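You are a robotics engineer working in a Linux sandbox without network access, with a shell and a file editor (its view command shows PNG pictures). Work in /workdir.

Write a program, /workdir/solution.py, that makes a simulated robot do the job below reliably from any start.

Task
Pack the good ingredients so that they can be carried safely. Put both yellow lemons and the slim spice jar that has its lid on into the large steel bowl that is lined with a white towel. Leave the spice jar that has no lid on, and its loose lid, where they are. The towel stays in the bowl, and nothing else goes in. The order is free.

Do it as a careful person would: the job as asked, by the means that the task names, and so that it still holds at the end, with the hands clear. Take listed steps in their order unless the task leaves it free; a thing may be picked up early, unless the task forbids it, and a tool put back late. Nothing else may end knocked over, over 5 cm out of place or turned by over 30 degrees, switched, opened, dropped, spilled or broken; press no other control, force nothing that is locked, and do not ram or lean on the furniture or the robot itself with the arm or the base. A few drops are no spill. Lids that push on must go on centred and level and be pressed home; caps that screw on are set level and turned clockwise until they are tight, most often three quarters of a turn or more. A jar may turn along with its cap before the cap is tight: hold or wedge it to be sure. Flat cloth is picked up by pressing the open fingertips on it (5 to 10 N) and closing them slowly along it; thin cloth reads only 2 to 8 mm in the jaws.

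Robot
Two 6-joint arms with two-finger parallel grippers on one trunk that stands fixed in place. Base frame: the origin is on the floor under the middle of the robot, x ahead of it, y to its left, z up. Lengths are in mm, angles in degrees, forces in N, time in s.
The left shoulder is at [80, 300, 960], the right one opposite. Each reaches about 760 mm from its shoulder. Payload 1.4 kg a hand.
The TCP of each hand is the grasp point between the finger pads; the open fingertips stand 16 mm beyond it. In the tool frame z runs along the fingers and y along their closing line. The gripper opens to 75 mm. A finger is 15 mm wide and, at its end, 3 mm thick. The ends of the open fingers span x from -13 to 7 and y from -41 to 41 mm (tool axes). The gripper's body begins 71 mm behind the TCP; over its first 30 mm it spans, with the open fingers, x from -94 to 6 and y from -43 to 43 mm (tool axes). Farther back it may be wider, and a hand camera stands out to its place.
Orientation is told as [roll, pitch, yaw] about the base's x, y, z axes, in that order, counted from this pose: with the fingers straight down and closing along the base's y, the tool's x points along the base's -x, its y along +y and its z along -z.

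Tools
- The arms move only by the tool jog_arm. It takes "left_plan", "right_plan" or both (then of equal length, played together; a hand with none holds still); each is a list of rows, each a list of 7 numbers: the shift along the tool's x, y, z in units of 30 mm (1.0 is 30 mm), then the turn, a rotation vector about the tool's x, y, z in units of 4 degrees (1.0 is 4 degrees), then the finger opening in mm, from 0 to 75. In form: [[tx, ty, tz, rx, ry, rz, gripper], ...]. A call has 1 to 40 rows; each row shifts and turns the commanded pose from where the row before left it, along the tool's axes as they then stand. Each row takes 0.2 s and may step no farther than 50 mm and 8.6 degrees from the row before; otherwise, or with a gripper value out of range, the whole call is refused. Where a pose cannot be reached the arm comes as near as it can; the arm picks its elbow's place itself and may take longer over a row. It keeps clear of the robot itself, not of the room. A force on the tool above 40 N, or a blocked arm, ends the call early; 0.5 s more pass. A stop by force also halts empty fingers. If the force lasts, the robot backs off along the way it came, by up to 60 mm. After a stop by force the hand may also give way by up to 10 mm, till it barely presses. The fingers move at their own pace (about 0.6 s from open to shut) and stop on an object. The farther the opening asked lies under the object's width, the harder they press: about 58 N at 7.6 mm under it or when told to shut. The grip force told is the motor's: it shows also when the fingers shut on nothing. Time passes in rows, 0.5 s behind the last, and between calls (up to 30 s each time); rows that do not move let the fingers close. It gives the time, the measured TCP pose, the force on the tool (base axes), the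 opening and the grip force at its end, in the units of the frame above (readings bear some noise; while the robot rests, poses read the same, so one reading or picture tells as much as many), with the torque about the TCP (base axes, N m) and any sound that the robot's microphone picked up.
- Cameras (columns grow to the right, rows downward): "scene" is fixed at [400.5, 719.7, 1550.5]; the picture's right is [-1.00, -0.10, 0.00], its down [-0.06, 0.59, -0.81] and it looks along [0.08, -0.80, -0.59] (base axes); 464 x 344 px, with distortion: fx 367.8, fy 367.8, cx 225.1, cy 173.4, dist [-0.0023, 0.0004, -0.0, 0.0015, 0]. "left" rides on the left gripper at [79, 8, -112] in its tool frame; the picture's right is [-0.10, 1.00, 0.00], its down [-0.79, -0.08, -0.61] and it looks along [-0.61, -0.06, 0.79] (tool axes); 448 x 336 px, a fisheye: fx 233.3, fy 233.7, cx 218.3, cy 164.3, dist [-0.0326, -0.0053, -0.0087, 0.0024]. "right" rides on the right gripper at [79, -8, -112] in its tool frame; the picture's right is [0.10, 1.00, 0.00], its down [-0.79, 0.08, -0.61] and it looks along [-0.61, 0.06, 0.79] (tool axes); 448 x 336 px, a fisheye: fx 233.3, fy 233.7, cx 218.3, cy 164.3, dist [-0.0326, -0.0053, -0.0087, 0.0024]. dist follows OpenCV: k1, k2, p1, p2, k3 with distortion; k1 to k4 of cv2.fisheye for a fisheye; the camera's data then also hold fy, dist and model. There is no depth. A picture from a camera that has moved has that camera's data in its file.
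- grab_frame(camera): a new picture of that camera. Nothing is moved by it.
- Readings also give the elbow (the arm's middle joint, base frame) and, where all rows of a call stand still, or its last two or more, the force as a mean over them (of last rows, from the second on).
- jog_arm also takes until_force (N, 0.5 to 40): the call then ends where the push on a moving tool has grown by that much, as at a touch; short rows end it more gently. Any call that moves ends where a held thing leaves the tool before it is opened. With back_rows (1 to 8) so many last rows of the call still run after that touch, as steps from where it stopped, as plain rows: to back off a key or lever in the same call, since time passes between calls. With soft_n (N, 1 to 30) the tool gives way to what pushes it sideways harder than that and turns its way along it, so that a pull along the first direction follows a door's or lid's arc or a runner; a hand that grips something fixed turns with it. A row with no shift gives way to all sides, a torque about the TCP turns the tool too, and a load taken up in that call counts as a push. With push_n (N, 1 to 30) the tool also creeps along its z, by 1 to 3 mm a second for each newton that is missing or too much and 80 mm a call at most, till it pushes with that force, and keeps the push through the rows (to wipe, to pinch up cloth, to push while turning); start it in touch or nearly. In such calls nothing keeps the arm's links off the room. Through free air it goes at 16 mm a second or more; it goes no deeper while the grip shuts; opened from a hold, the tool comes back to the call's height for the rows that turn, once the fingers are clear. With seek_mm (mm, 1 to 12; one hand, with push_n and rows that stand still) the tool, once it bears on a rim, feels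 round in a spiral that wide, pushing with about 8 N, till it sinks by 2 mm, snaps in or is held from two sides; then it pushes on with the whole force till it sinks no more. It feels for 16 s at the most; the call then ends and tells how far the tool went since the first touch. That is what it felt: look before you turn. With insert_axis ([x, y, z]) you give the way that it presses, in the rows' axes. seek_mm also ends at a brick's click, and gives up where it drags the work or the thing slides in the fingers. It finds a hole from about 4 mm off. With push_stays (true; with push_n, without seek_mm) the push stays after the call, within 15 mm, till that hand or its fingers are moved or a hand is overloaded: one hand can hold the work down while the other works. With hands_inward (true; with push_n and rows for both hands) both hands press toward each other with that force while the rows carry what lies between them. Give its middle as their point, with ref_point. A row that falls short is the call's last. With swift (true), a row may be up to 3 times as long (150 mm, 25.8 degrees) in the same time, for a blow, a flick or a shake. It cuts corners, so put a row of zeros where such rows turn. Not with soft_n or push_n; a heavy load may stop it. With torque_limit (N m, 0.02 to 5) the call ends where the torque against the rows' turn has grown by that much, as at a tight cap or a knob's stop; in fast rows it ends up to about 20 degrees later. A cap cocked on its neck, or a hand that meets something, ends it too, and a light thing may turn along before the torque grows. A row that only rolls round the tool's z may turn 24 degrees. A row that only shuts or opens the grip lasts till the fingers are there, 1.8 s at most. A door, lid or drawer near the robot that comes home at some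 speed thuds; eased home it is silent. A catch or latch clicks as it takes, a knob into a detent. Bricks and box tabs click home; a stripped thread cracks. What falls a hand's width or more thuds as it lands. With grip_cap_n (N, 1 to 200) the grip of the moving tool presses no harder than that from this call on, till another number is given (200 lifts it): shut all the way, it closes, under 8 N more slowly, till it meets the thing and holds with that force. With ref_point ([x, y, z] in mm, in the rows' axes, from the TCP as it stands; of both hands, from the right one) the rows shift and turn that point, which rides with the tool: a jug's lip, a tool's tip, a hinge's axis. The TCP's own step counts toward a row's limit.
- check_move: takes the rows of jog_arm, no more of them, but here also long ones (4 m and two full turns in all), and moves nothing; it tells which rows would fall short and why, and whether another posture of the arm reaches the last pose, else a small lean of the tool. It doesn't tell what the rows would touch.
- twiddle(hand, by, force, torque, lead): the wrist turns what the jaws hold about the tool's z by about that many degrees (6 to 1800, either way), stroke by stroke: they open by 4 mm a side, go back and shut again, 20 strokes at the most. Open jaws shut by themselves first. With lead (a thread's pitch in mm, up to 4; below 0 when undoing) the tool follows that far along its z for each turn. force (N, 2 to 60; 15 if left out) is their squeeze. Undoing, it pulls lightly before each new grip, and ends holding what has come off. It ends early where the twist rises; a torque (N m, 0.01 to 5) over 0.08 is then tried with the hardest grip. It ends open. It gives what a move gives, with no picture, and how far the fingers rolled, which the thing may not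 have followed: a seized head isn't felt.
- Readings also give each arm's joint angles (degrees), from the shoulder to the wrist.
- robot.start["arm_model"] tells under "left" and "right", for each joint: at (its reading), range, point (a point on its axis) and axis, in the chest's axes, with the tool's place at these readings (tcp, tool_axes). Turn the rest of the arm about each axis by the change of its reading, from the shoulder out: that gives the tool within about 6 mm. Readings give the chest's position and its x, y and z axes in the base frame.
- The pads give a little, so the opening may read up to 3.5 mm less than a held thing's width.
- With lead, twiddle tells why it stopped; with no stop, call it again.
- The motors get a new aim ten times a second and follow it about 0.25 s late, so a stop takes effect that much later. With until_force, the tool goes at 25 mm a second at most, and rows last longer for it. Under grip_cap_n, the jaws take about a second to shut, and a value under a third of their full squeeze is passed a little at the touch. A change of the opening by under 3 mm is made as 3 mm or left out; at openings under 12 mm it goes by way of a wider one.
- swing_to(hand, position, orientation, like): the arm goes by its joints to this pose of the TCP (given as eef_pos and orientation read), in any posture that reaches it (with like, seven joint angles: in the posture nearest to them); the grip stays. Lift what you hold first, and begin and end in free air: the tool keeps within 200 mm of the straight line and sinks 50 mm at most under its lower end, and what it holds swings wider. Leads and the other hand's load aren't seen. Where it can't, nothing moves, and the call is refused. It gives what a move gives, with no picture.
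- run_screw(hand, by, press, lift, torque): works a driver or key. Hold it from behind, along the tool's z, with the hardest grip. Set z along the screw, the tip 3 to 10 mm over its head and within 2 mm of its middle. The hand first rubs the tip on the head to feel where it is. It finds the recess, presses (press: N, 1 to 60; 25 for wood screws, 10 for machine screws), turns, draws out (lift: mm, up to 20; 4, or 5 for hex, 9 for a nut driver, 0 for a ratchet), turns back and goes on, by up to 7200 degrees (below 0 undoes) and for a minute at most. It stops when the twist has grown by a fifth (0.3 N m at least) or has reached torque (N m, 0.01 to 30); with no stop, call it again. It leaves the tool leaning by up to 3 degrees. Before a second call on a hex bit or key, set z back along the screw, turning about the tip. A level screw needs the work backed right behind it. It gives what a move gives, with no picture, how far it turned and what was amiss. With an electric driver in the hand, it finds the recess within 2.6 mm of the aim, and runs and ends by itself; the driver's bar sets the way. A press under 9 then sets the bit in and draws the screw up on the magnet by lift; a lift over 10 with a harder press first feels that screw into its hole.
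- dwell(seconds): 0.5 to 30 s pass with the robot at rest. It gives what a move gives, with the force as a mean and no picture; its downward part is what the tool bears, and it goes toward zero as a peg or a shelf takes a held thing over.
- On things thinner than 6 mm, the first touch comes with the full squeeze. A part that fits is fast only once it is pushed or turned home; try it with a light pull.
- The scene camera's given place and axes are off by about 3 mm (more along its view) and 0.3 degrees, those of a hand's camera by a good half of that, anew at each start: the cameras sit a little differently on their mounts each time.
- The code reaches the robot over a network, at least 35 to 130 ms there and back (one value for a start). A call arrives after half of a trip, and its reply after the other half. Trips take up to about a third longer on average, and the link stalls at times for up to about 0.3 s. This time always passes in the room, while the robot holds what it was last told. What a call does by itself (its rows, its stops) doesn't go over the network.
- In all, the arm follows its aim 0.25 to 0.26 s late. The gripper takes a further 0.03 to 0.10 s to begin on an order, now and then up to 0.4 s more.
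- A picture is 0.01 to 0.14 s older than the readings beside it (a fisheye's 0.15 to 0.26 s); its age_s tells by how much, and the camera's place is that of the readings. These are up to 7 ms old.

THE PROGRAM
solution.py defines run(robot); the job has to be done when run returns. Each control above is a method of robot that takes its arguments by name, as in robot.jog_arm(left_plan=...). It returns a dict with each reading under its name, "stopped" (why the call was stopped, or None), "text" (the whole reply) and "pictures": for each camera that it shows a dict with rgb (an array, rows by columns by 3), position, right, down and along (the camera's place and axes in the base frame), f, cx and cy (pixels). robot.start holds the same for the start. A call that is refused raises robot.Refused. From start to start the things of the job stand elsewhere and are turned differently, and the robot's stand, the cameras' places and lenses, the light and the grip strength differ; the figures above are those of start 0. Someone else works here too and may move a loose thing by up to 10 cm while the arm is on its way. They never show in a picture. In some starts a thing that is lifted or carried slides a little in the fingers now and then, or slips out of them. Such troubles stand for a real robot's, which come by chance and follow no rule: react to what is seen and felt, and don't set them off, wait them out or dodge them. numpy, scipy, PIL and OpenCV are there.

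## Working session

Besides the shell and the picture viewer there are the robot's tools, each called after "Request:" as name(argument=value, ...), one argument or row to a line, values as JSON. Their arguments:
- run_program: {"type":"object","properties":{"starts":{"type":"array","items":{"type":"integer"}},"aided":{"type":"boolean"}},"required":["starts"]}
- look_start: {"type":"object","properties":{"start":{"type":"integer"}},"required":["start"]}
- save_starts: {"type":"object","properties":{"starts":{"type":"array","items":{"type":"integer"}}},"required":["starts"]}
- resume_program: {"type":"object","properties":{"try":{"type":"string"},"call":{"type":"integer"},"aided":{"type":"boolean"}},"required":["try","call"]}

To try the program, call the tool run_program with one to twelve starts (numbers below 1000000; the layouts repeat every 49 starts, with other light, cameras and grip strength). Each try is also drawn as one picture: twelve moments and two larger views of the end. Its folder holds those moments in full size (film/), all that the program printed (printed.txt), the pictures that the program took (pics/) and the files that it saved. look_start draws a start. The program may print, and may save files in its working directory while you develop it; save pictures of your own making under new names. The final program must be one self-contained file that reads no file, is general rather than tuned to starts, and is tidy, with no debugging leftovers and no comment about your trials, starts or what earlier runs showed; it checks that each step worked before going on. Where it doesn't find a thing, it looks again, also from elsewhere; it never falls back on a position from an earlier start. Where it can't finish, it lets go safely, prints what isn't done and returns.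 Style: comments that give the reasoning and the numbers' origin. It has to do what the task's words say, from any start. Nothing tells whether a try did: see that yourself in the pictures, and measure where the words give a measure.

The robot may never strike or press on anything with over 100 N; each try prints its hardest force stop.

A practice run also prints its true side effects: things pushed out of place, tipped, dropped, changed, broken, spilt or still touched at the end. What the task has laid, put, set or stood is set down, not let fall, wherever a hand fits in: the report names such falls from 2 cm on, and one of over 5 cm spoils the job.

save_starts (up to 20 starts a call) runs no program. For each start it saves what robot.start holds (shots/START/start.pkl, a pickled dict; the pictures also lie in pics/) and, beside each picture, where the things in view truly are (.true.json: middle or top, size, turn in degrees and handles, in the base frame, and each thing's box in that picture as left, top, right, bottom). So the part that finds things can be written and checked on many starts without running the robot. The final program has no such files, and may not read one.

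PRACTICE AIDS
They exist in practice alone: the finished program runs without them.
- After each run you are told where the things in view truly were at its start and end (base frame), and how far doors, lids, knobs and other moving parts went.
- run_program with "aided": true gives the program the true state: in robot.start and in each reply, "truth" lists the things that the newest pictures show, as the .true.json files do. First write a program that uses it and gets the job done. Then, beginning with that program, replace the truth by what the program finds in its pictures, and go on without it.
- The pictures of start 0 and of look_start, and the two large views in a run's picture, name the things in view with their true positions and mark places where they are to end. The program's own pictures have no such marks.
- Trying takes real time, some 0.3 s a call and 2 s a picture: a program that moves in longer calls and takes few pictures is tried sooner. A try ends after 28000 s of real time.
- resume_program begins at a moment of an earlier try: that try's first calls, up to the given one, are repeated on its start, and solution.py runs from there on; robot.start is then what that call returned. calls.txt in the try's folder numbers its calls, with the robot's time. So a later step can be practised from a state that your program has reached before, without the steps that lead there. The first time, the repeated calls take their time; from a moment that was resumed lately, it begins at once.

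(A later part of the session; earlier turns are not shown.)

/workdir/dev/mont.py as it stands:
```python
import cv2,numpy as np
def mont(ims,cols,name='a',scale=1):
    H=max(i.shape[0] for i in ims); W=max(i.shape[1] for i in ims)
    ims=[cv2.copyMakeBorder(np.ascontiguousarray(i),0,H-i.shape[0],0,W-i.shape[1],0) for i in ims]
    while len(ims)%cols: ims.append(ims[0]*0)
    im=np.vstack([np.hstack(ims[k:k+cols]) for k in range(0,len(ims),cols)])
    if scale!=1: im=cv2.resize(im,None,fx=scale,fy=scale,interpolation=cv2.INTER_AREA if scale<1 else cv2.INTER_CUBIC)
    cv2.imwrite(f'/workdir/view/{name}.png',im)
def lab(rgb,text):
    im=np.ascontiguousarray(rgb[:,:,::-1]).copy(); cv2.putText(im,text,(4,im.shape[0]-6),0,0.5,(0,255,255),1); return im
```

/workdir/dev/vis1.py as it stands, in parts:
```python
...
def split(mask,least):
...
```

Request:
run_program(
  starts=[34316,34317,34319,34320,34321,34323,34324,34325,34326,34328,34329,34330],
)

```text
start 34316: the program ran to its end; ended at 190 s after 155 calls; force stops 0; side effects: none; picture: runs/031_start34316/film.png
truly, at the start (base frame, mm): oregano jar middle [534.0, 217.0, 925.0], turned 16.0 degrees; lemon middle [742.0, 183.0, 903.0]; lemon middle [632.0, -395.0, 903.0]; lid middle [534.0, 217.0, 969.0], turned 16.0 degrees; white dish towel middle [626.0, -51.0, 919.0], its own corners [[582.0, -8.0, 892.0], [597.0, -103.0, 890.0], [688.0, -80.0, 919.0], [675.0, 28.0, 956.0]], 20% lying open; steel mixing bowl middle [630.0, -50.0, 937.0], turned -90.0 degrees; lid middle [750.0, -330.0, 884.0], turned -90.0 degrees; cumin jar middle [770.0, -250.0, 925.0], turned -90.0 degrees
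truly, at the end (base frame, mm): oregano jar middle [658.0, -69.0, 915.0], turned -44.0 degrees; steel bowl top [630.0, -50.0, 879.0], turned -90.0 degrees; lemon middle [639.0, -120.0, 943.0]; lemon middle [639.0, 4.0, 924.0]; lid middle [620.0, -92.0, 907.0], turned -44.0 degrees; white dish towel middle [607.0, -54.0, 910.0], its own corners [[575.0, -21.0, 890.0], [541.0, -106.0, 943.0], [685.0, -94.0, 899.0], [629.0, 25.0, 901.0]], 23% lying open; steel mixing bowl middle [630.0, -50.0, 937.0], turned -90.0 degrees
Done: both lemons and the closed jar were seen in the bowl.

start 34317: the program ran to its end; ended at 193 s after 150 calls; force stops 0; side effects: none; picture: runs/031_start34317/film.png
truly, at the start (base frame, mm): oregano jar middle [442.0, 245.0, 925.0], turned 158.0 degrees; lemon middle [626.0, 253.0, 903.0]; lemon middle [538.0, -358.0, 903.0]; lid middle [442.0, 245.0, 969.0], turned 158.0 degrees; lid middle [700.0, -280.0, 884.0], turned -90.0 degrees; white dish towel middle [576.0, -1.0, 919.0], its own corners [[532.0, 42.0, 892.0], [547.0, -53.0, 890.0], [638.0, -30.0, 919.0], [625.0, 78.0, 956.0]], 20% lying open; steel mixing bowl middle [580.0, 0.0, 937.0], turned -90.0 degrees; cumin jar middle [720.0, -200.0, 925.0], turned -90.0 degrees
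truly, at the end (base frame, mm): oregano jar middle [607.0, -15.0, 921.0], turned -170.0 degrees; lemon middle [604.0, 54.0, 925.0]; lemon middle [550.0, 16.0, 934.0]; lid middle [568.0, -36.0, 916.0], turned -170.0 degrees; lid middle [700.0, -280.0, 884.0], turned -90.0 degrees; steel mixing bowl middle [580.0, 0.0, 937.0], turned -90.0 degrees
Done: both lemons and the closed jar were seen in the bowl.

start 34319: the program ran to its end; ended at 203 s after 165 calls; force stops 0; side effects: none; picture: runs/031_start34319/film.png
truly, at the start (base frame, mm): oregano jar middle [449.0, 339.0, 925.0], turned -87.0 degrees; steel bowl top [580.0, 0.0, 879.0], turned -90.0 degrees; lemon middle [576.0, 355.0, 903.0]; lemon middle [486.0, -302.0, 903.0]; lid middle [449.0, 339.0, 969.0], turned -87.0 degrees; white dish towel middle [576.0, -1.0, 919.0], its own corners [[532.0, 42.0, 892.0], [547.0, -53.0, 890.0], [638.0, -30.0, 919.0], [625.0, 78.0, 956.0]], 20% lying open; steel mixing bowl middle [580.0, 0.0, 937.0], turned -90.0 degrees; cumin jar middle [720.0, -200.0, 925.0], turned -90.0 degrees
truly, at the end (base frame, mm): oregano jar middle [611.0, -6.0, 923.0], turned 127.0 degrees; lemon middle [538.0, -51.0, 939.0]; lemon middle [573.0, 47.0, 930.0]; lid middle [576.0, -32.0, 923.0], turned 127.0 degrees; lid middle [700.0, -280.0, 884.0], turned -90.0 degrees
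Done: both lemons and the closed jar were seen in the bowl.

start 34320: the program ran to its end; ended at 204 s after 166 calls; force stops 0; side effects: none; picture: runs/031_start34320/film.png
truly, at the start (base frame, mm): oregano jar middle [483.0, 287.0, 925.0], turned 60.0 degrees; lemon middle [634.0, 338.0, 903.0]; lemon middle [615.0, -341.0, 903.0]; lid middle [483.0, 287.0, 969.0], turned 60.0 degrees; lid middle [700.0, -280.0, 884.0], turned -90.0 degrees; white dish towel middle [576.0, -1.0, 919.0], its own corners [[532.0, 42.0, 892.0], [547.0, -53.0, 890.0], [638.0, -30.0, 919.0], [625.0, 78.0, 956.0]], 20% lying open; steel mixing bowl middle [580.0, 0.0, 937.0], turned -90.0 degrees; cumin jar middle [720.0, -200.0, 925.0], turned -90.0 degrees
truly, at the end (base frame, mm): oregano jar middle [592.0, -11.0, 918.0], turned -47.0 degrees; lemon middle [524.0, -18.0, 933.0]; lemon middle [575.0, 60.0, 925.0]; lid middle [566.0, -46.0, 911.0], turned -47.0 degrees; lid middle [700.0, -280.0, 884.0], turned -90.0 degrees; steel mixing bowl middle [580.0, 0.0, 937.0], turned -90.0 degrees
Done: both lemons and the closed jar were seen in the bowl.

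start 34321: the program ran to its end; ended at 190 s after 157 calls; force stops 0; side effects: none; picture: runs/031_start34321/film.png
truly, at the start (base frame, mm): oregano jar middle [473.0, 312.0, 925.0], turned -35.0 degrees; lemon middle [568.0, 152.0, 903.0]; lemon middle [486.0, -253.0, 903.0]; lid middle [473.0, 312.0, 969.0], turned -35.0 degrees; white dish towel middle [576.0, -51.0, 919.0], its own corners [[532.0, -8.0, 892.0], [547.0, -103.0, 890.0], [638.0, -80.0, 919.0], [625.0, 28.0, 956.0]], 20% lying open; steel mixing bowl middle [580.0, -50.0, 937.0], turned -90.0 degrees; cumin jar middle [720.0, -250.0, 925.0], turned -90.0 degrees
truly, at the end (base frame, mm): oregano jar middle [610.0, -67.0, 918.0], turned 107.0 degrees; lemon middle [617.0, -2.0, 928.0]; lemon middle [538.0, -38.0, 935.0]; lid middle [568.0, -81.0, 915.0], turned 107.0 degrees; steel mixing bowl middle [580.0, -50.0, 937.0], turned -90.0 degrees; white dish towel middle [568.0, -52.0, 901.0], its own corners [[538.0, -12.0, 885.0], [547.0, -104.0, 891.0], [638.0, -90.0, 900.0], [583.0, 27.0, 926.0]], 22% lying open; lid middle [700.0, -330.0, 884.0], turned -90.0 degrees
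Done: both lemons and the closed jar were seen in the bowl.

start 34323: the program ran to its end; ended at 206 s after 165 calls; force stops 0; side effects: none; picture: runs/031_start34323/film.png
truly, at the start (base frame, mm): oregano jar middle [438.0, 191.0, 925.0], turned 11.0 degrees; lemon middle [586.0, 245.0, 903.0]; lemon middle [509.0, -351.0, 903.0]; lid middle [438.0, 191.0, 969.0], turned 11.0 degrees; lid middle [700.0, -280.0, 884.0], turned -90.0 degrees; white dish towel middle [576.0, -1.0, 919.0], its own corners [[532.0, 42.0, 892.0], [547.0, -53.0, 890.0], [638.0, -30.0, 919.0], [625.0, 78.0, 956.0]], 20% lying open; steel mixing bowl middle [580.0, 0.0, 937.0], turned -90.0 degrees; cumin jar middle [720.0, -200.0, 925.0], turned -90.0 degrees
truly, at the end (base frame, mm): oregano jar middle [593.0, -6.0, 918.0], turned -39.0 degrees; lemon middle [525.0, -14.0, 936.0]; lemon middle [563.0, 48.0, 935.0]; lid middle [565.0, -40.0, 910.0], turned -39.0 degrees; lid middle [700.0, -280.0, 884.0], turned -90.0 degrees
Done: both lemons and the closed jar were seen in the bowl.

start 34324: the program ran to its end; ended at 189 s after 161 calls; force stops 0; side effects: none; picture: runs/031_start34324/film.png
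truly, at the start (base frame, mm): oregano jar middle [506.0, 197.0, 925.0], turned -112.0 degrees; lemon middle [699.0, 207.0, 903.0]; lemon middle [616.0, -419.0, 903.0]; lid middle [506.0, 197.0, 969.0], turned -112.0 degrees; white dish towel middle [626.0, -51.0, 919.0], its own corners [[582.0, -8.0, 892.0], [597.0, -103.0, 890.0], [688.0, -80.0, 919.0], [675.0, 28.0, 956.0]], 20% lying open; steel mixing bowl middle [630.0, -50.0, 937.0], turned -90.0 degrees; lid middle [750.0, -330.0, 884.0], turned -90.0 degrees; cumin jar middle [770.0, -250.0, 925.0], turned -90.0 degrees
truly, at the end (base frame, mm): oregano jar middle [653.0, -53.0, 916.0], turned 109.0 degrees; lemon middle [638.0, -114.0, 931.0]; lemon middle [644.0, 15.0, 934.0]; lid middle [611.0, -68.0, 912.0], turned 109.0 degrees; steel mixing bowl middle [630.0, -50.0, 937.0], turned -90.0 degrees
truly, parts that move: induction plate power key slides from 0 (shut) to 2 (open) mm: -0 at the start, -0 to -0 on the way, -0 at the end; induction plate minus key slides from 0 (shut) to 2 (open) mm: -0 at the start, -0 to -0 on the way, -0 at the end
Done: both lemons and the closed jar were seen in the bowl.

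start 34325: the program ran to its end; ended at 236 s after 177 calls; force stops 0; side effects: none; picture: runs/031_start34325/film.png
truly, at the start (base frame, mm): oregano jar middle [533.0, 362.0, 925.0], turned 78.0 degrees; steel bowl top [580.0, 0.0, 879.0], turned -90.0 degrees; lemon middle [596.0, 255.0, 903.0]; lemon middle [542.0, -370.0, 903.0]; lid middle [533.0, 362.0, 969.0], turned 78.0 degrees; white dish towel middle [576.0, -1.0, 919.0], its own corners [[532.0, 42.0, 892.0], [547.0, -53.0, 890.0], [638.0, -30.0, 919.0], [625.0, 78.0, 956.0]], 20% lying open; steel mixing bowl middle [580.0, 0.0, 937.0], turned -90.0 degrees; cumin jar middle [720.0, -200.0, 925.0], turned -90.0 degrees
truly, at the end (base frame, mm): oregano jar middle [611.0, 10.0, 923.0], turned -70.0 degrees; lemon middle [566.0, -61.0, 930.0]; lemon middle [563.0, 43.0, 939.0]; lid middle [700.0, -280.0, 884.0], turned -90.0 degrees; steel mixing bowl middle [579.0, 0.0, 937.0], turned -89.0 degrees
Setback: the left arm was stopped: stopped in row 8 (left hand): the held thing left the tool; the commanded pose is now the measured one
Done: both lemons and the closed jar were seen in the bowl.

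start 34326: the program ran to its end; ended at 232 s after 188 calls; force stops 0; side effects: none; picture: runs/031_start34326/film.png
truly, at the start (base frame, mm): oregano jar middle [571.0, 227.0, 925.0], turned 174.0 degrees; lemon middle [591.0, 318.0, 903.0]; lemon middle [468.0, -211.0, 903.0]; lid middle [571.0, 227.0, 969.0], turned 174.0 degrees; lid middle [700.0, -280.0, 884.0], turned -90.0 degrees; white dish towel middle [576.0, -1.0, 919.0], its own corners [[532.0, 42.0, 892.0], [547.0, -53.0, 890.0], [638.0, -30.0, 919.0], [625.0, 78.0, 956.0]], 20% lying open; steel mixing bowl middle [580.0, 0.0, 937.0], turned -90.0 degrees; cumin jar middle [720.0, -200.0, 925.0], turned -90.0 degrees
truly, at the end (base frame, mm): oregano jar middle [610.0, -9.0, 920.0], turned 133.0 degrees; lemon middle [527.0, -39.0, 942.0]; lemon middle [549.0, 14.0, 930.0]; lid middle [578.0, -40.0, 919.0], turned 133.0 degrees; lid middle [700.0, -280.0, 884.0], turned -90.0 degrees
Done: both lemons and the closed jar were seen in the bowl.

start 34328: the program ran to its end; ended at 205 s after 163 calls; force stops 0; side effects: none; picture: runs/031_start34328/film.png
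truly, at the start (base frame, mm): oregano jar middle [518.0, 194.0, 925.0], turned 12.0 degrees; lemon middle [629.0, 160.0, 903.0]; lemon middle [445.0, -396.0, 903.0]; lid middle [518.0, 194.0, 969.0], turned 12.0 degrees; white dish towel middle [576.0, -51.0, 919.0], its own corners [[532.0, -8.0, 892.0], [547.0, -103.0, 890.0], [638.0, -80.0, 919.0], [625.0, 28.0, 956.0]], 20% lying open; steel mixing bowl middle [580.0, -50.0, 937.0], turned -90.0 degrees; lid middle [700.0, -330.0, 884.0], turned -90.0 degrees; cumin jar middle [720.0, -250.0, 925.0], turned -90.0 degrees
truly, at the end (base frame, mm): oregano jar middle [608.0, -61.0, 923.0], turned -61.0 degrees; lemon middle [606.0, 5.0, 925.0]; lemon middle [550.0, -9.0, 936.0]; lid middle [566.0, -76.0, 917.0], turned -61.0 degrees; steel mixing bowl middle [580.0, -49.0, 937.0], turned -91.0 degrees; white dish towel middle [570.0, -54.0, 902.0], its own corners [[533.0, -10.0, 888.0], [549.0, -104.0, 891.0], [642.0, -85.0, 905.0], [579.0, 14.0, 908.0]], 21% lying open; lid middle [700.0, -330.0, 884.0], turned -90.0 degrees; cumin jar middle [720.0, -250.0, 925.0], turned -90.0 degrees
Done: both lemons and the closed jar were seen in the bowl.

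start 34329: the program ran to its end; ended at 203 s after 159 calls; force stops 0; side effects: none; picture: runs/031_start34329/film.png
truly, at the start (base frame, mm): oregano jar middle [515.0, 170.0, 925.0], turned -167.0 degrees; lemon middle [623.0, 333.0, 903.0]; lemon middle [492.0, -228.0, 903.0]; lid middle [515.0, 170.0, 969.0], turned -167.0 degrees; lid middle [700.0, -280.0, 884.0], turned -90.0 degrees; white dish towel middle [576.0, -1.0, 919.0], its own corners [[532.0, 42.0, 892.0], [547.0, -53.0, 890.0], [638.0, -30.0, 919.0], [625.0, 78.0, 956.0]], 20% lying open; steel mixing bowl middle [580.0, 0.0, 937.0], turned -90.0 degrees; cumin jar middle [720.0, -200.0, 925.0], turned -90.0 degrees
truly, at the end (base frame, mm): oregano jar middle [599.0, -14.0, 914.0], turned 115.0 degrees; steel bowl top [580.0, 0.0, 879.0], turned -90.0 degrees; lemon middle [611.0, 40.0, 936.0]; lemon middle [548.0, 23.0, 938.0]; lid middle [558.0, -33.0, 915.0], turned 115.0 degrees; lid middle [700.0, -280.0, 884.0], turned -90.0 degrees
truly, parts that move: induction plate plus key slides from 0 (shut) to 2 (open) mm: -0 at the start, -0 to -0 on the way, -0 at the end; induction plate minus key slides from 0 (shut) to 2 (open) mm: -0 at the start, -0 to -0 on the way, -0 at the end; induction plate power key slides from 0 (shut) to 2 (open) mm: -0 at the start, -0 to -0 on the way, -0 at the end
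Done: both lemons and the closed jar were seen in the bowl.

start 34330: the program ran to its end; ended at 197 s after 156 calls; force stops 0; side effects: none; picture: runs/031_start34330/film.png
truly, at the start (base frame, mm): oregano jar middle [512.0, 304.0, 925.0], turned 101.0 degrees; lemon middle [640.0, 377.0, 903.0]; lemon middle [524.0, -293.0, 903.0]; lid middle [512.0, 304.0, 969.0], turned 101.0 degrees; white dish towel middle [576.0, 49.0, 919.0], its own corners [[532.0, 92.0, 892.0], [547.0, -3.0, 890.0], [638.0, 20.0, 919.0], [625.0, 128.0, 956.0]], 20% lying open; steel mixing bowl middle [580.0, 50.0, 937.0], turned -90.0 degrees; lid middle [700.0, -230.0, 884.0], turned -90.0 degrees; cumin jar middle [720.0, -150.0, 925.0], turned -90.0 degrees
truly, at the end (base frame, mm): oregano jar middle [601.0, 37.0, 919.0], turned -69.0 degrees; lemon middle [599.0, -18.0, 938.0]; lemon middle [570.0, 110.0, 931.0]; steel mixing bowl middle [580.0, 50.0, 937.0], turned -90.0 degrees; white dish towel middle [572.0, 48.0, 901.0], its own corners [[531.0, 81.0, 890.0], [545.0, 0.0, 887.0], [641.0, 12.0, 904.0], [572.0, 125.0, 903.0]], 22% lying open; lid middle [559.0, 21.0, 920.0], turned -69.0 degrees
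Done: both lemons and the closed jar were seen in the bowl.
```

Request:
run_program(
  starts=[34332,34333,34334,34336,34337,34338,34340,34341,34342,34344,34345,34347],
)

```text
start 34332: the program ran to its end; ended at 215 s after 166 calls; force stops 0; side effects: none; picture: runs/032_start34332/film.png
truly, at the start (base frame, mm): oregano jar middle [442.0, 345.0, 925.0], turned 10.0 degrees; steel bowl top [530.0, 0.0, 879.0], turned -90.0 degrees; lemon middle [575.0, 277.0, 903.0]; lemon middle [568.0, -202.0, 903.0]; lid middle [442.0, 345.0, 969.0], turned 10.0 degrees; white dish towel middle [526.0, -1.0, 919.0], its own corners [[482.0, 42.0, 892.0], [497.0, -53.0, 890.0], [588.0, -30.0, 919.0], [575.0, 78.0, 956.0]], 20% lying open; steel mixing bowl middle [530.0, 0.0, 937.0], turned -90.0 degrees; lid middle [650.0, -280.0, 884.0], turned -90.0 degrees; cumin jar middle [670.0, -200.0, 925.0], turned -90.0 degrees
truly, at the end (base frame, mm): oregano jar middle [550.0, -11.0, 919.0], turned -67.0 degrees; lemon middle [487.0, 8.0, 937.0]; lemon middle [523.0, 62.0, 931.0]; lid middle [511.0, -31.0, 920.0], turned -67.0 degrees; lid middle [650.0, -280.0, 884.0], turned -90.0 degrees; cumin jar middle [670.0, -200.0, 925.0], turned -90.0 degrees; steel mixing bowl middle [530.0, 0.0, 937.0], turned -91.0 degrees; white dish towel middle [525.0, -2.0, 900.0], its own corners [[484.0, 33.0, 885.0], [501.0, -54.0, 888.0], [593.0, -36.0, 912.0], [526.0, 73.0, 901.0]], 20% lying open
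truly, parts that move: induction plate power key slides from 0 (shut) to 2 (open) mm: -0 at the start, -0 to -0 on the way, -0 at the end; induction plate minus key slides from 0 (shut) to 2 (open) mm: -0 at the start, -0 to -0 on the way, -0 at the end; induction plate plus key slides from 0 (shut) to 2 (open) mm: -0 at the start, -0 to -0 on the way, -0 at the end
Done: both lemons and the closed jar were seen in the bowl.

start 34333: the program ran to its end; ended at 208 s after 163 calls; force stops 0; side effects: none; picture: runs/032_start34333/film.png
truly, at the start (base frame, mm): oregano jar middle [498.0, 347.0, 925.0], turned -76.0 degrees; steel bowl top [580.0, 0.0, 879.0], turned -90.0 degrees; lemon middle [557.0, 250.0, 903.0]; lemon middle [457.0, -207.0, 903.0]; lid middle [498.0, 347.0, 969.0], turned -76.0 degrees; steel mixing bowl middle [580.0, 0.0, 937.0], turned -90.0 degrees; cumin jar middle [720.0, -200.0, 925.0], turned -90.0 degrees
truly, at the end (base frame, mm): oregano jar middle [608.0, 6.0, 922.0], turned 113.0 degrees; lemon middle [587.0, -67.0, 933.0]; lemon middle [575.0, 52.0, 929.0]; lid middle [700.0, -280.0, 884.0], turned -90.0 degrees
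Done: both lemons and the closed jar were seen in the bowl.

start 34334: the program ran to its end; ended at 195 s after 160 calls; force stops 0; side effects: none; picture: runs/032_start34334/film.png
truly, at the start (base frame, mm): oregano jar middle [565.0, 173.0, 925.0], turned 176.0 degrees; lemon middle [659.0, 301.0, 903.0]; lemon middle [563.0, -304.0, 903.0]; lid middle [565.0, 173.0, 969.0], turned 176.0 degrees; lid middle [750.0, -280.0, 884.0], turned -90.0 degrees; white dish towel middle [626.0, -1.0, 919.0], its own corners [[582.0, 42.0, 892.0], [597.0, -53.0, 890.0], [688.0, -30.0, 919.0], [675.0, 78.0, 956.0]], 20% lying open; steel mixing bowl middle [630.0, 0.0, 937.0], turned -90.0 degrees; cumin jar middle [770.0, -200.0, 925.0], turned -90.0 degrees
truly, at the end (base frame, mm): oregano jar middle [660.0, -10.0, 921.0], turned 126.0 degrees; lemon middle [655.0, 56.0, 926.0]; lemon middle [606.0, 22.0, 933.0]
Done: both lemons and the closed jar were seen in the bowl.

start 34336: the program ran to its end; ended at 204 s after 170 calls; force stops 0; side effects: none; picture: runs/032_start34336/film.png
truly, at the start (base frame, mm): oregano jar middle [513.0, 195.0, 925.0], turned 148.0 degrees; steel bowl top [580.0, -50.0, 879.0], turned -90.0 degrees; lemon middle [610.0, 312.0, 903.0]; lemon middle [576.0, -324.0, 903.0]; lid middle [513.0, 195.0, 969.0], turned 148.0 degrees; white dish towel middle [576.0, -51.0, 919.0], its own corners [[532.0, -8.0, 892.0], [547.0, -103.0, 890.0], [638.0, -80.0, 919.0], [625.0, 28.0, 956.0]], 20% lying open; steel mixing bowl middle [580.0, -50.0, 937.0], turned -90.0 degrees; lid middle [700.0, -330.0, 884.0], turned -90.0 degrees; cumin jar middle [720.0, -250.0, 925.0],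 turned -90.0 degrees
truly, at the end (base frame, mm): oregano jar middle [597.0, -68.0, 918.0], turned 97.0 degrees; lemon middle [615.0, -1.0, 927.0]; lemon middle [538.0, -31.0, 934.0]; lid middle [555.0, -82.0, 924.0], turned 97.0 degrees; steel mixing bowl middle [578.0, -50.0, 937.0], turned -90.0 degrees; white dish towel middle [566.0, -50.0, 900.0], its own corners [[545.0, -12.0, 882.0], [542.0, -100.0, 888.0], [631.0, -87.0, 893.0], [596.0, 25.0, 913.0]], 19% lying open
Done: both lemons and the closed jar were seen in the bowl.

start 34337: the program ran to its end; ended at 202 s after 158 calls; force stops 0; side effects: none; picture: runs/032_start34337/film.png
truly, at the start (base frame, mm): oregano jar middle [451.0, 211.0, 925.0], turned 25.0 degrees; lemon middle [557.0, 361.0, 903.0]; lemon middle [615.0, -341.0, 903.0]; lid middle [451.0, 211.0, 969.0], turned 25.0 degrees; lid middle [700.0, -280.0, 884.0], turned -90.0 degrees; white dish towel middle [576.0, -1.0, 919.0], its own corners [[532.0, 42.0, 892.0], [547.0, -53.0, 890.0], [638.0, -30.0, 919.0], [625.0, 78.0, 956.0]], 20% lying open; steel mixing bowl middle [580.0, 0.0, 937.0], turned -90.0 degrees; cumin jar middle [720.0, -200.0, 925.0], turned -90.0 degrees
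truly, at the end (base frame, mm): oregano jar middle [606.0, 6.0, 922.0], turned -58.0 degrees; lemon middle [578.0, -64.0, 932.0]; lemon middle [573.0, 60.0, 926.0]; lid middle [568.0, -17.0, 915.0], turned -58.0 degrees; lid middle [700.0, -280.0, 884.0], turned -90.0 degrees
Done: both lemons and the closed jar were seen in the bowl.

start 34338: the program ran to its end; ended at 201 s after 167 calls; force stops 0; side effects: none; picture: runs/032_start34338/film.png
truly, at the start (base frame, mm): oregano jar middle [490.0, 315.0, 925.0], turned -46.0 degrees; steel bowl top [580.0, 0.0, 879.0], turned -90.0 degrees; lemon middle [606.0, 209.0, 903.0]; lemon middle [550.0, -202.0, 903.0]; lid middle [490.0, 315.0, 969.0], turned -46.0 degrees; lid middle [700.0, -280.0, 884.0], turned -90.0 degrees; white dish towel middle [576.0, -1.0, 919.0], its own corners [[532.0, 42.0, 892.0], [547.0, -53.0, 890.0], [638.0, -30.0, 919.0], [625.0, 78.0, 956.0]], 20% lying open; steel mixing bowl middle [580.0, 0.0, 937.0], turned -90.0 degrees; cumin jar middle [720.0, -200.0, 925.0], turned -90.0 degrees
truly, at the end (base frame, mm): oregano jar middle [608.0, -9.0, 921.0], turned 109.0 degrees; lemon middle [607.0, 53.0, 925.0]; lemon middle [547.0, 36.0, 938.0]; lid middle [568.0, -29.0, 918.0], turned 109.0 degrees; lid middle [700.0, -280.0, 884.0], turned -90.0 degrees; steel mixing bowl middle [580.0, 0.0, 937.0], turned -90.0 degrees
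Done: both lemons and the closed jar were seen in the bowl.

start 34340: the program ran to its end; ended at 194 s after 164 calls; force stops 0; side effects: none; picture: runs/032_start34340/film.png
truly, at the start (base frame, mm): oregano jar middle [485.0, 310.0, 925.0], turned -9.0 degrees; lemon middle [593.0, 226.0, 903.0]; lemon middle [551.0, -256.0, 903.0]; lid middle [485.0, 310.0, 969.0], turned -9.0 degrees; lid middle [700.0, -280.0, 884.0], turned -90.0 degrees; white dish towel middle [576.0, -1.0, 919.0], its own corners [[532.0, 42.0, 892.0], [547.0, -53.0, 890.0], [638.0, -30.0, 919.0], [625.0, 78.0, 956.0]], 20% lying open; steel mixing bowl middle [580.0, 0.0, 937.0], turned -90.0 degrees; cumin jar middle [720.0, -200.0, 925.0], turned -90.0 degrees
truly, at the end (base frame, mm): oregano jar middle [612.0, -7.0, 922.0], turned -46.0 degrees; lemon middle [606.0, 56.0, 926.0]; lemon middle [542.0, 17.0, 935.0]; lid middle [572.0, -26.0, 920.0], turned -46.0 degrees; steel mixing bowl middle [580.0, 1.0, 937.0], turned -91.0 degrees; lid middle [700.0, -280.0, 884.0], turned -90.0 degrees
Done: both lemons and the closed jar were seen in the bowl.

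start 34341: the program ran to its end; ended at 197 s after 159 calls; force stops 0; side effects: none; picture: runs/032_start34341/film.png
truly, at the start (base frame, mm): oregano jar middle [541.0, 309.0, 925.0], turned -72.0 degrees; lemon middle [650.0, 305.0, 903.0]; lemon middle [556.0, -224.0, 903.0]; lid middle [541.0, 309.0, 969.0], turned -72.0 degrees; lid middle [750.0, -280.0, 884.0], turned -90.0 degrees; white dish towel middle [626.0, -1.0, 919.0], its own corners [[582.0, 42.0, 892.0], [597.0, -53.0, 890.0], [688.0, -30.0, 919.0], [675.0, 78.0, 956.0]], 20% lying open; steel mixing bowl middle [630.0, 0.0, 937.0], turned -90.0 degrees; cumin jar middle [770.0, -200.0, 925.0], turned -90.0 degrees
truly, at the end (base frame, mm): oregano jar middle [664.0, -12.0, 921.0], turned 119.0 degrees; steel bowl top [630.0, 0.0, 879.0], turned -90.0 degrees; lemon middle [648.0, 42.0, 926.0]; lemon middle [682.0, -54.0, 950.0]
Done: both lemons and the closed jar were seen in the bowl.

start 34342: the program ran to its end; ended at 199 s after 158 calls; force stops 0; side effects: none; picture: runs/032_start34342/film.png
truly, at the start (base frame, mm): oregano jar middle [497.0, 386.0, 925.0], turned 29.0 degrees; steel bowl top [630.0, 50.0, 879.0], turned -90.0 degrees; lemon middle [589.0, 379.0, 903.0]; lemon middle [515.0, -133.0, 903.0]; lid middle [497.0, 386.0, 969.0], turned 29.0 degrees; lid middle [750.0, -230.0, 884.0], turned -90.0 degrees; cumin jar middle [770.0, -150.0, 925.0], turned -90.0 degrees; white dish towel middle [626.0, 49.0, 919.0], its own corners [[582.0, 92.0, 892.0], [597.0, -3.0, 890.0], [688.0, 20.0, 919.0], [675.0, 128.0, 956.0]], 20% lying open; steel mixing bowl middle [630.0, 50.0, 937.0], turned -90.0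 degrees
truly, at the end (base frame, mm): oregano jar middle [659.0, 35.0, 917.0], turned 76.0 degrees; lemon middle [625.0, -23.0, 939.0]; lemon middle [654.0, 101.0, 927.0]
Done: both lemons and the closed jar were seen in the bowl.

start 34344: the program ran to its end; ended at 206 s after 170 calls; force stops 0; side effects: none; picture: runs/032_start34344/film.png
truly, at the start (base frame, mm): oregano jar middle [630.0, 376.0, 925.0], turned 61.0 degrees; steel bowl top [630.0, 50.0, 879.0], turned -90.0 degrees; lemon middle [589.0, 253.0, 903.0]; lemon middle [605.0, -138.0, 903.0]; lid middle [750.0, -230.0, 884.0], turned -90.0 degrees; cumin jar middle [770.0, -150.0, 925.0], turned -90.0 degrees; white dish towel middle [626.0, 49.0, 919.0], its own corners [[582.0, 92.0, 892.0], [597.0, -3.0, 890.0], [688.0, 20.0, 919.0], [675.0, 128.0, 956.0]], 20% lying open; lid middle [630.0, 376.0, 969.0], turned 61.0 degrees; steel mixing bowl middle [630.0, 50.0, 937.0], turned -90.0 degrees
truly, at the end (base frame, mm): oregano jar middle [653.0, 48.0, 921.0], turned -63.0 degrees; lemon middle [643.0, -14.0, 936.0]; lemon middle [651.0, 109.0, 928.0]; steel mixing bowl middle [630.0, 50.0, 937.0], turned -90.0 degrees
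Done: both lemons and the closed jar were seen in the bowl.

start 34345: the program ran to its end; ended at 202 s after 163 calls; force stops 0; side effects: none; picture: runs/032_start34345/film.png
truly, at the start (base frame, mm): oregano jar middle [484.0, 290.0, 925.0], turned 61.0 degrees; lemon middle [636.0, 387.0, 903.0]; lemon middle [572.0, -289.0, 903.0]; lid middle [484.0, 290.0, 969.0], turned 61.0 degrees; lid middle [750.0, -230.0, 884.0], turned -90.0 degrees; cumin jar middle [770.0, -150.0, 925.0], turned -90.0 degrees; white dish towel middle [626.0, 49.0, 919.0], its own corners [[582.0, 92.0, 892.0], [597.0, -3.0, 890.0], [688.0, 20.0, 919.0], [675.0, 128.0, 956.0]], 20% lying open; steel mixing bowl middle [630.0, 50.0, 937.0], turned -90.0 degrees
truly, at the end (base frame, mm): oregano jar middle [657.0, 50.0, 919.0], turned -46.0 degrees; lemon middle [606.0, -19.0, 940.0]; lemon middle [628.0, 112.0, 926.0]; steel mixing bowl middle [631.0, 51.0, 937.0], turned -91.0 degrees
Done: both lemons and the closed jar were seen in the bowl.

start 34347: the program ran to its end; ended at 198 s after 163 calls; force stops 0; side effects: none; picture: runs/032_start34347/film.png
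truly, at the start (base frame, mm): oregano jar middle [574.0, 317.0, 925.0], turned -91.0 degrees; lemon middle [617.0, 186.0, 903.0]; lemon middle [588.0, -277.0, 903.0]; lid middle [574.0, 317.0, 969.0], turned -91.0 degrees; white dish towel middle [576.0, -1.0, 919.0], its own corners [[532.0, 42.0, 892.0], [547.0, -53.0, 890.0], [638.0, -30.0, 919.0], [625.0, 78.0, 956.0]], 20% lying open; steel mixing bowl middle [580.0, 0.0, 937.0], turned -90.0 degrees; cumin jar middle [720.0, -200.0, 925.0], turned -90.0 degrees
truly, at the end (base frame, mm): oregano jar middle [608.0, -12.0, 921.0], turned 112.0 degrees; lemon middle [599.0, 58.0, 925.0]; lemon middle [534.0, 36.0, 938.0]; lid middle [568.0, -30.0, 915.0], turned 112.0 degrees; steel mixing bowl middle [580.0, 1.0, 937.0], turned -91.0 degrees
Done: both lemons and the closed jar were seen in the bowl.
```

View /workdir/runs/031_start34325/film.png

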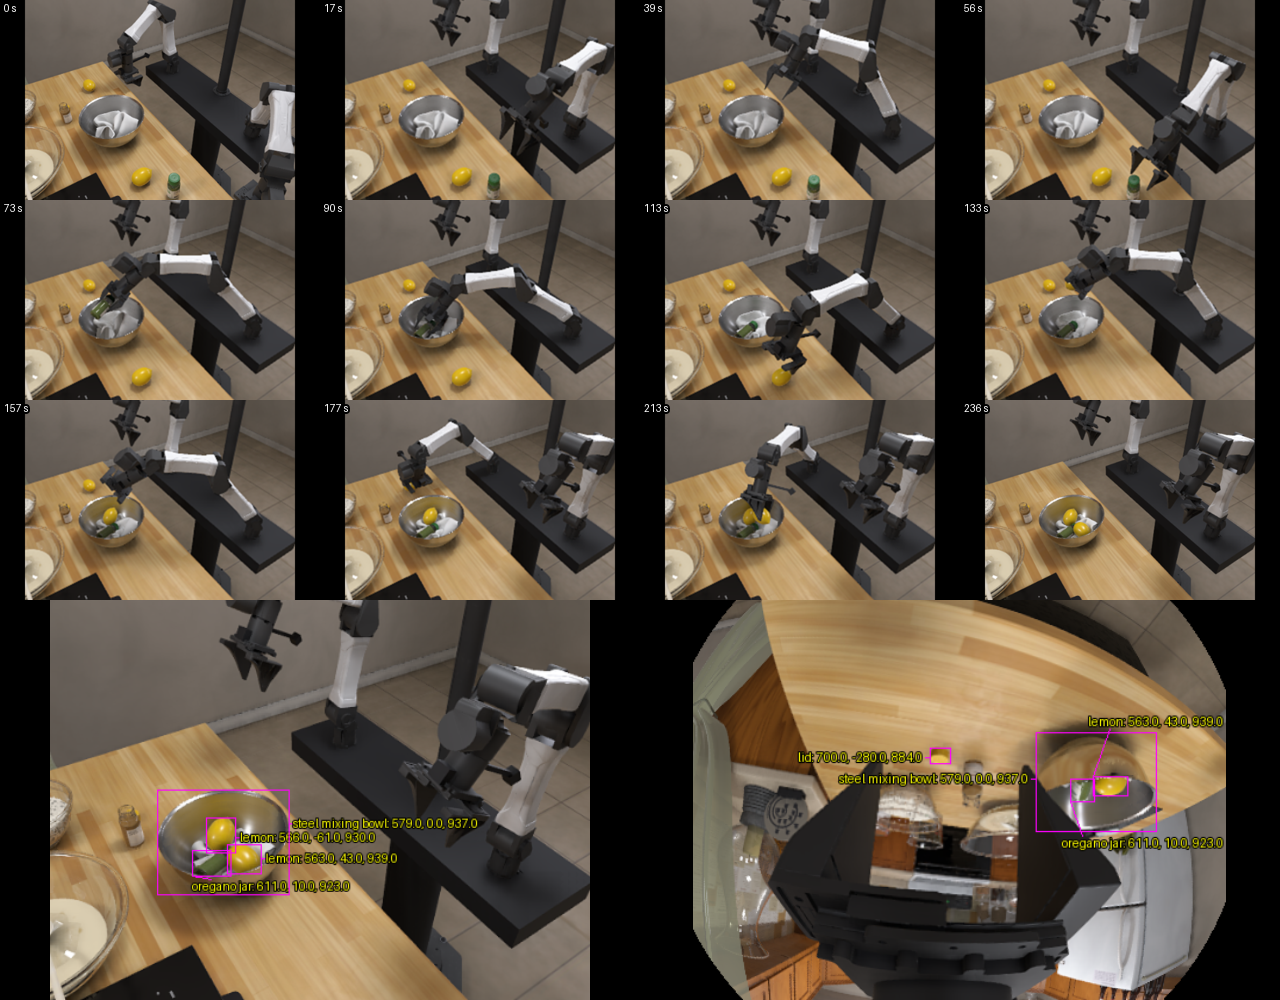

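```bash
cd /workdir/dev; python3 - <<'E'
import glob,os,cv2
from mont import *
from PIL import Image
import numpy as np
ims=[]
for d in sorted(glob.glob('/workdir/runs/03[012]_*')):
    P=sorted(glob.glob(d+'/pics/*.png')); k=max(i for i,p in enumerate(P) if 'scene' in p)
    im=np.array(Image.open(P[k-1]).convert('RGB'))[:200,90:360].copy()
    ims.append(lab(im,d.split('start')[-1]))
rows=[np.hstack(ims[i:i+6]) for i in range(0,36,6)]
Image.fromarray(np.vstack(rows)).save('/workdir/view/a.png')
E
cd /workdir; md5sum solution.py runs/029_start20001/solution.py runs/032_start34347/solution.py; cat runs/029_*/printed.txt runs/03[012]_*/printed.txt | sort | uniq -c; grep -nE 'DBG|truth|open\(|pickle|start [0-9]|trial' solution.py
```

```text
3fe3c8f84447cb6212d1d516de422f0f  solution.py
3fe3c8f84447cb6212d1d516de422f0f  runs/029_start20001/solution.py
3fe3c8f84447cb6212d1d516de422f0f  runs/032_start34347/solution.py
     48 Done: both lemons and the closed jar were seen in the bowl.
      1 Setback: the left arm was stopped: stopped in row 8 (left hand): the held thing left the tool; the commanded pose is now the measured one
```

View /workdir/view/a.png

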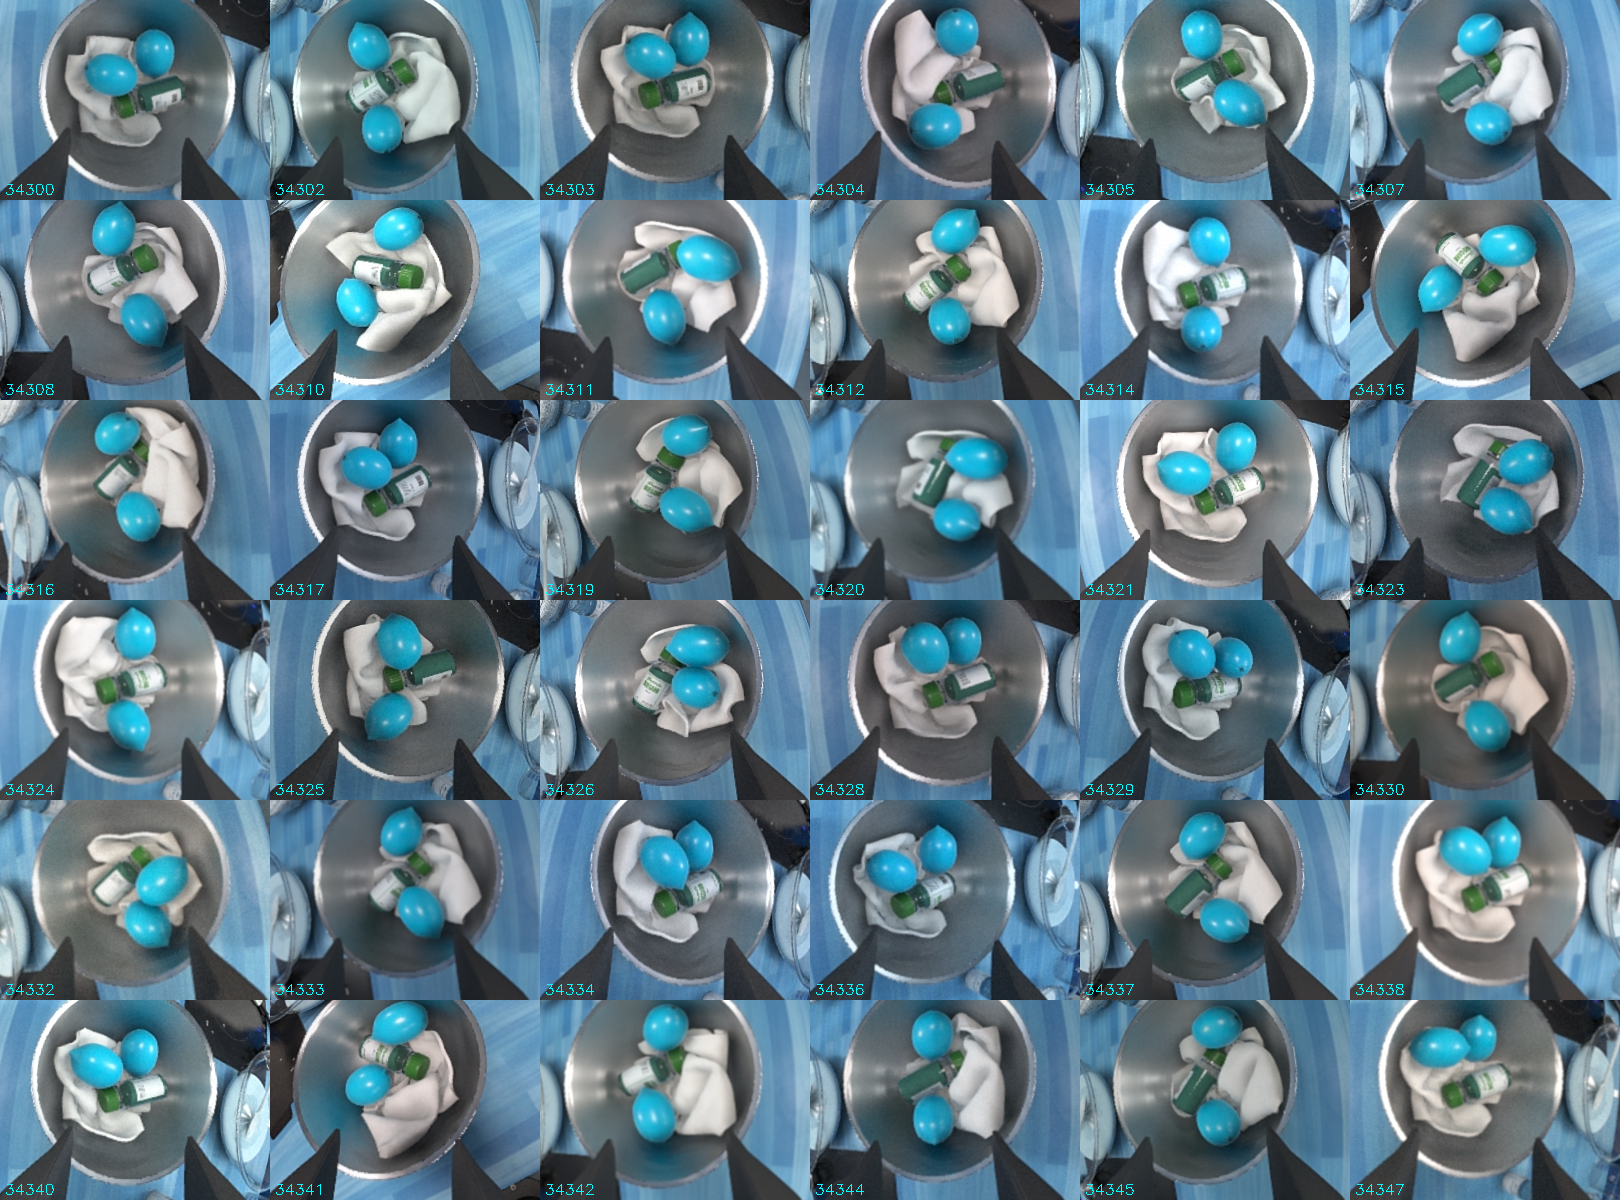

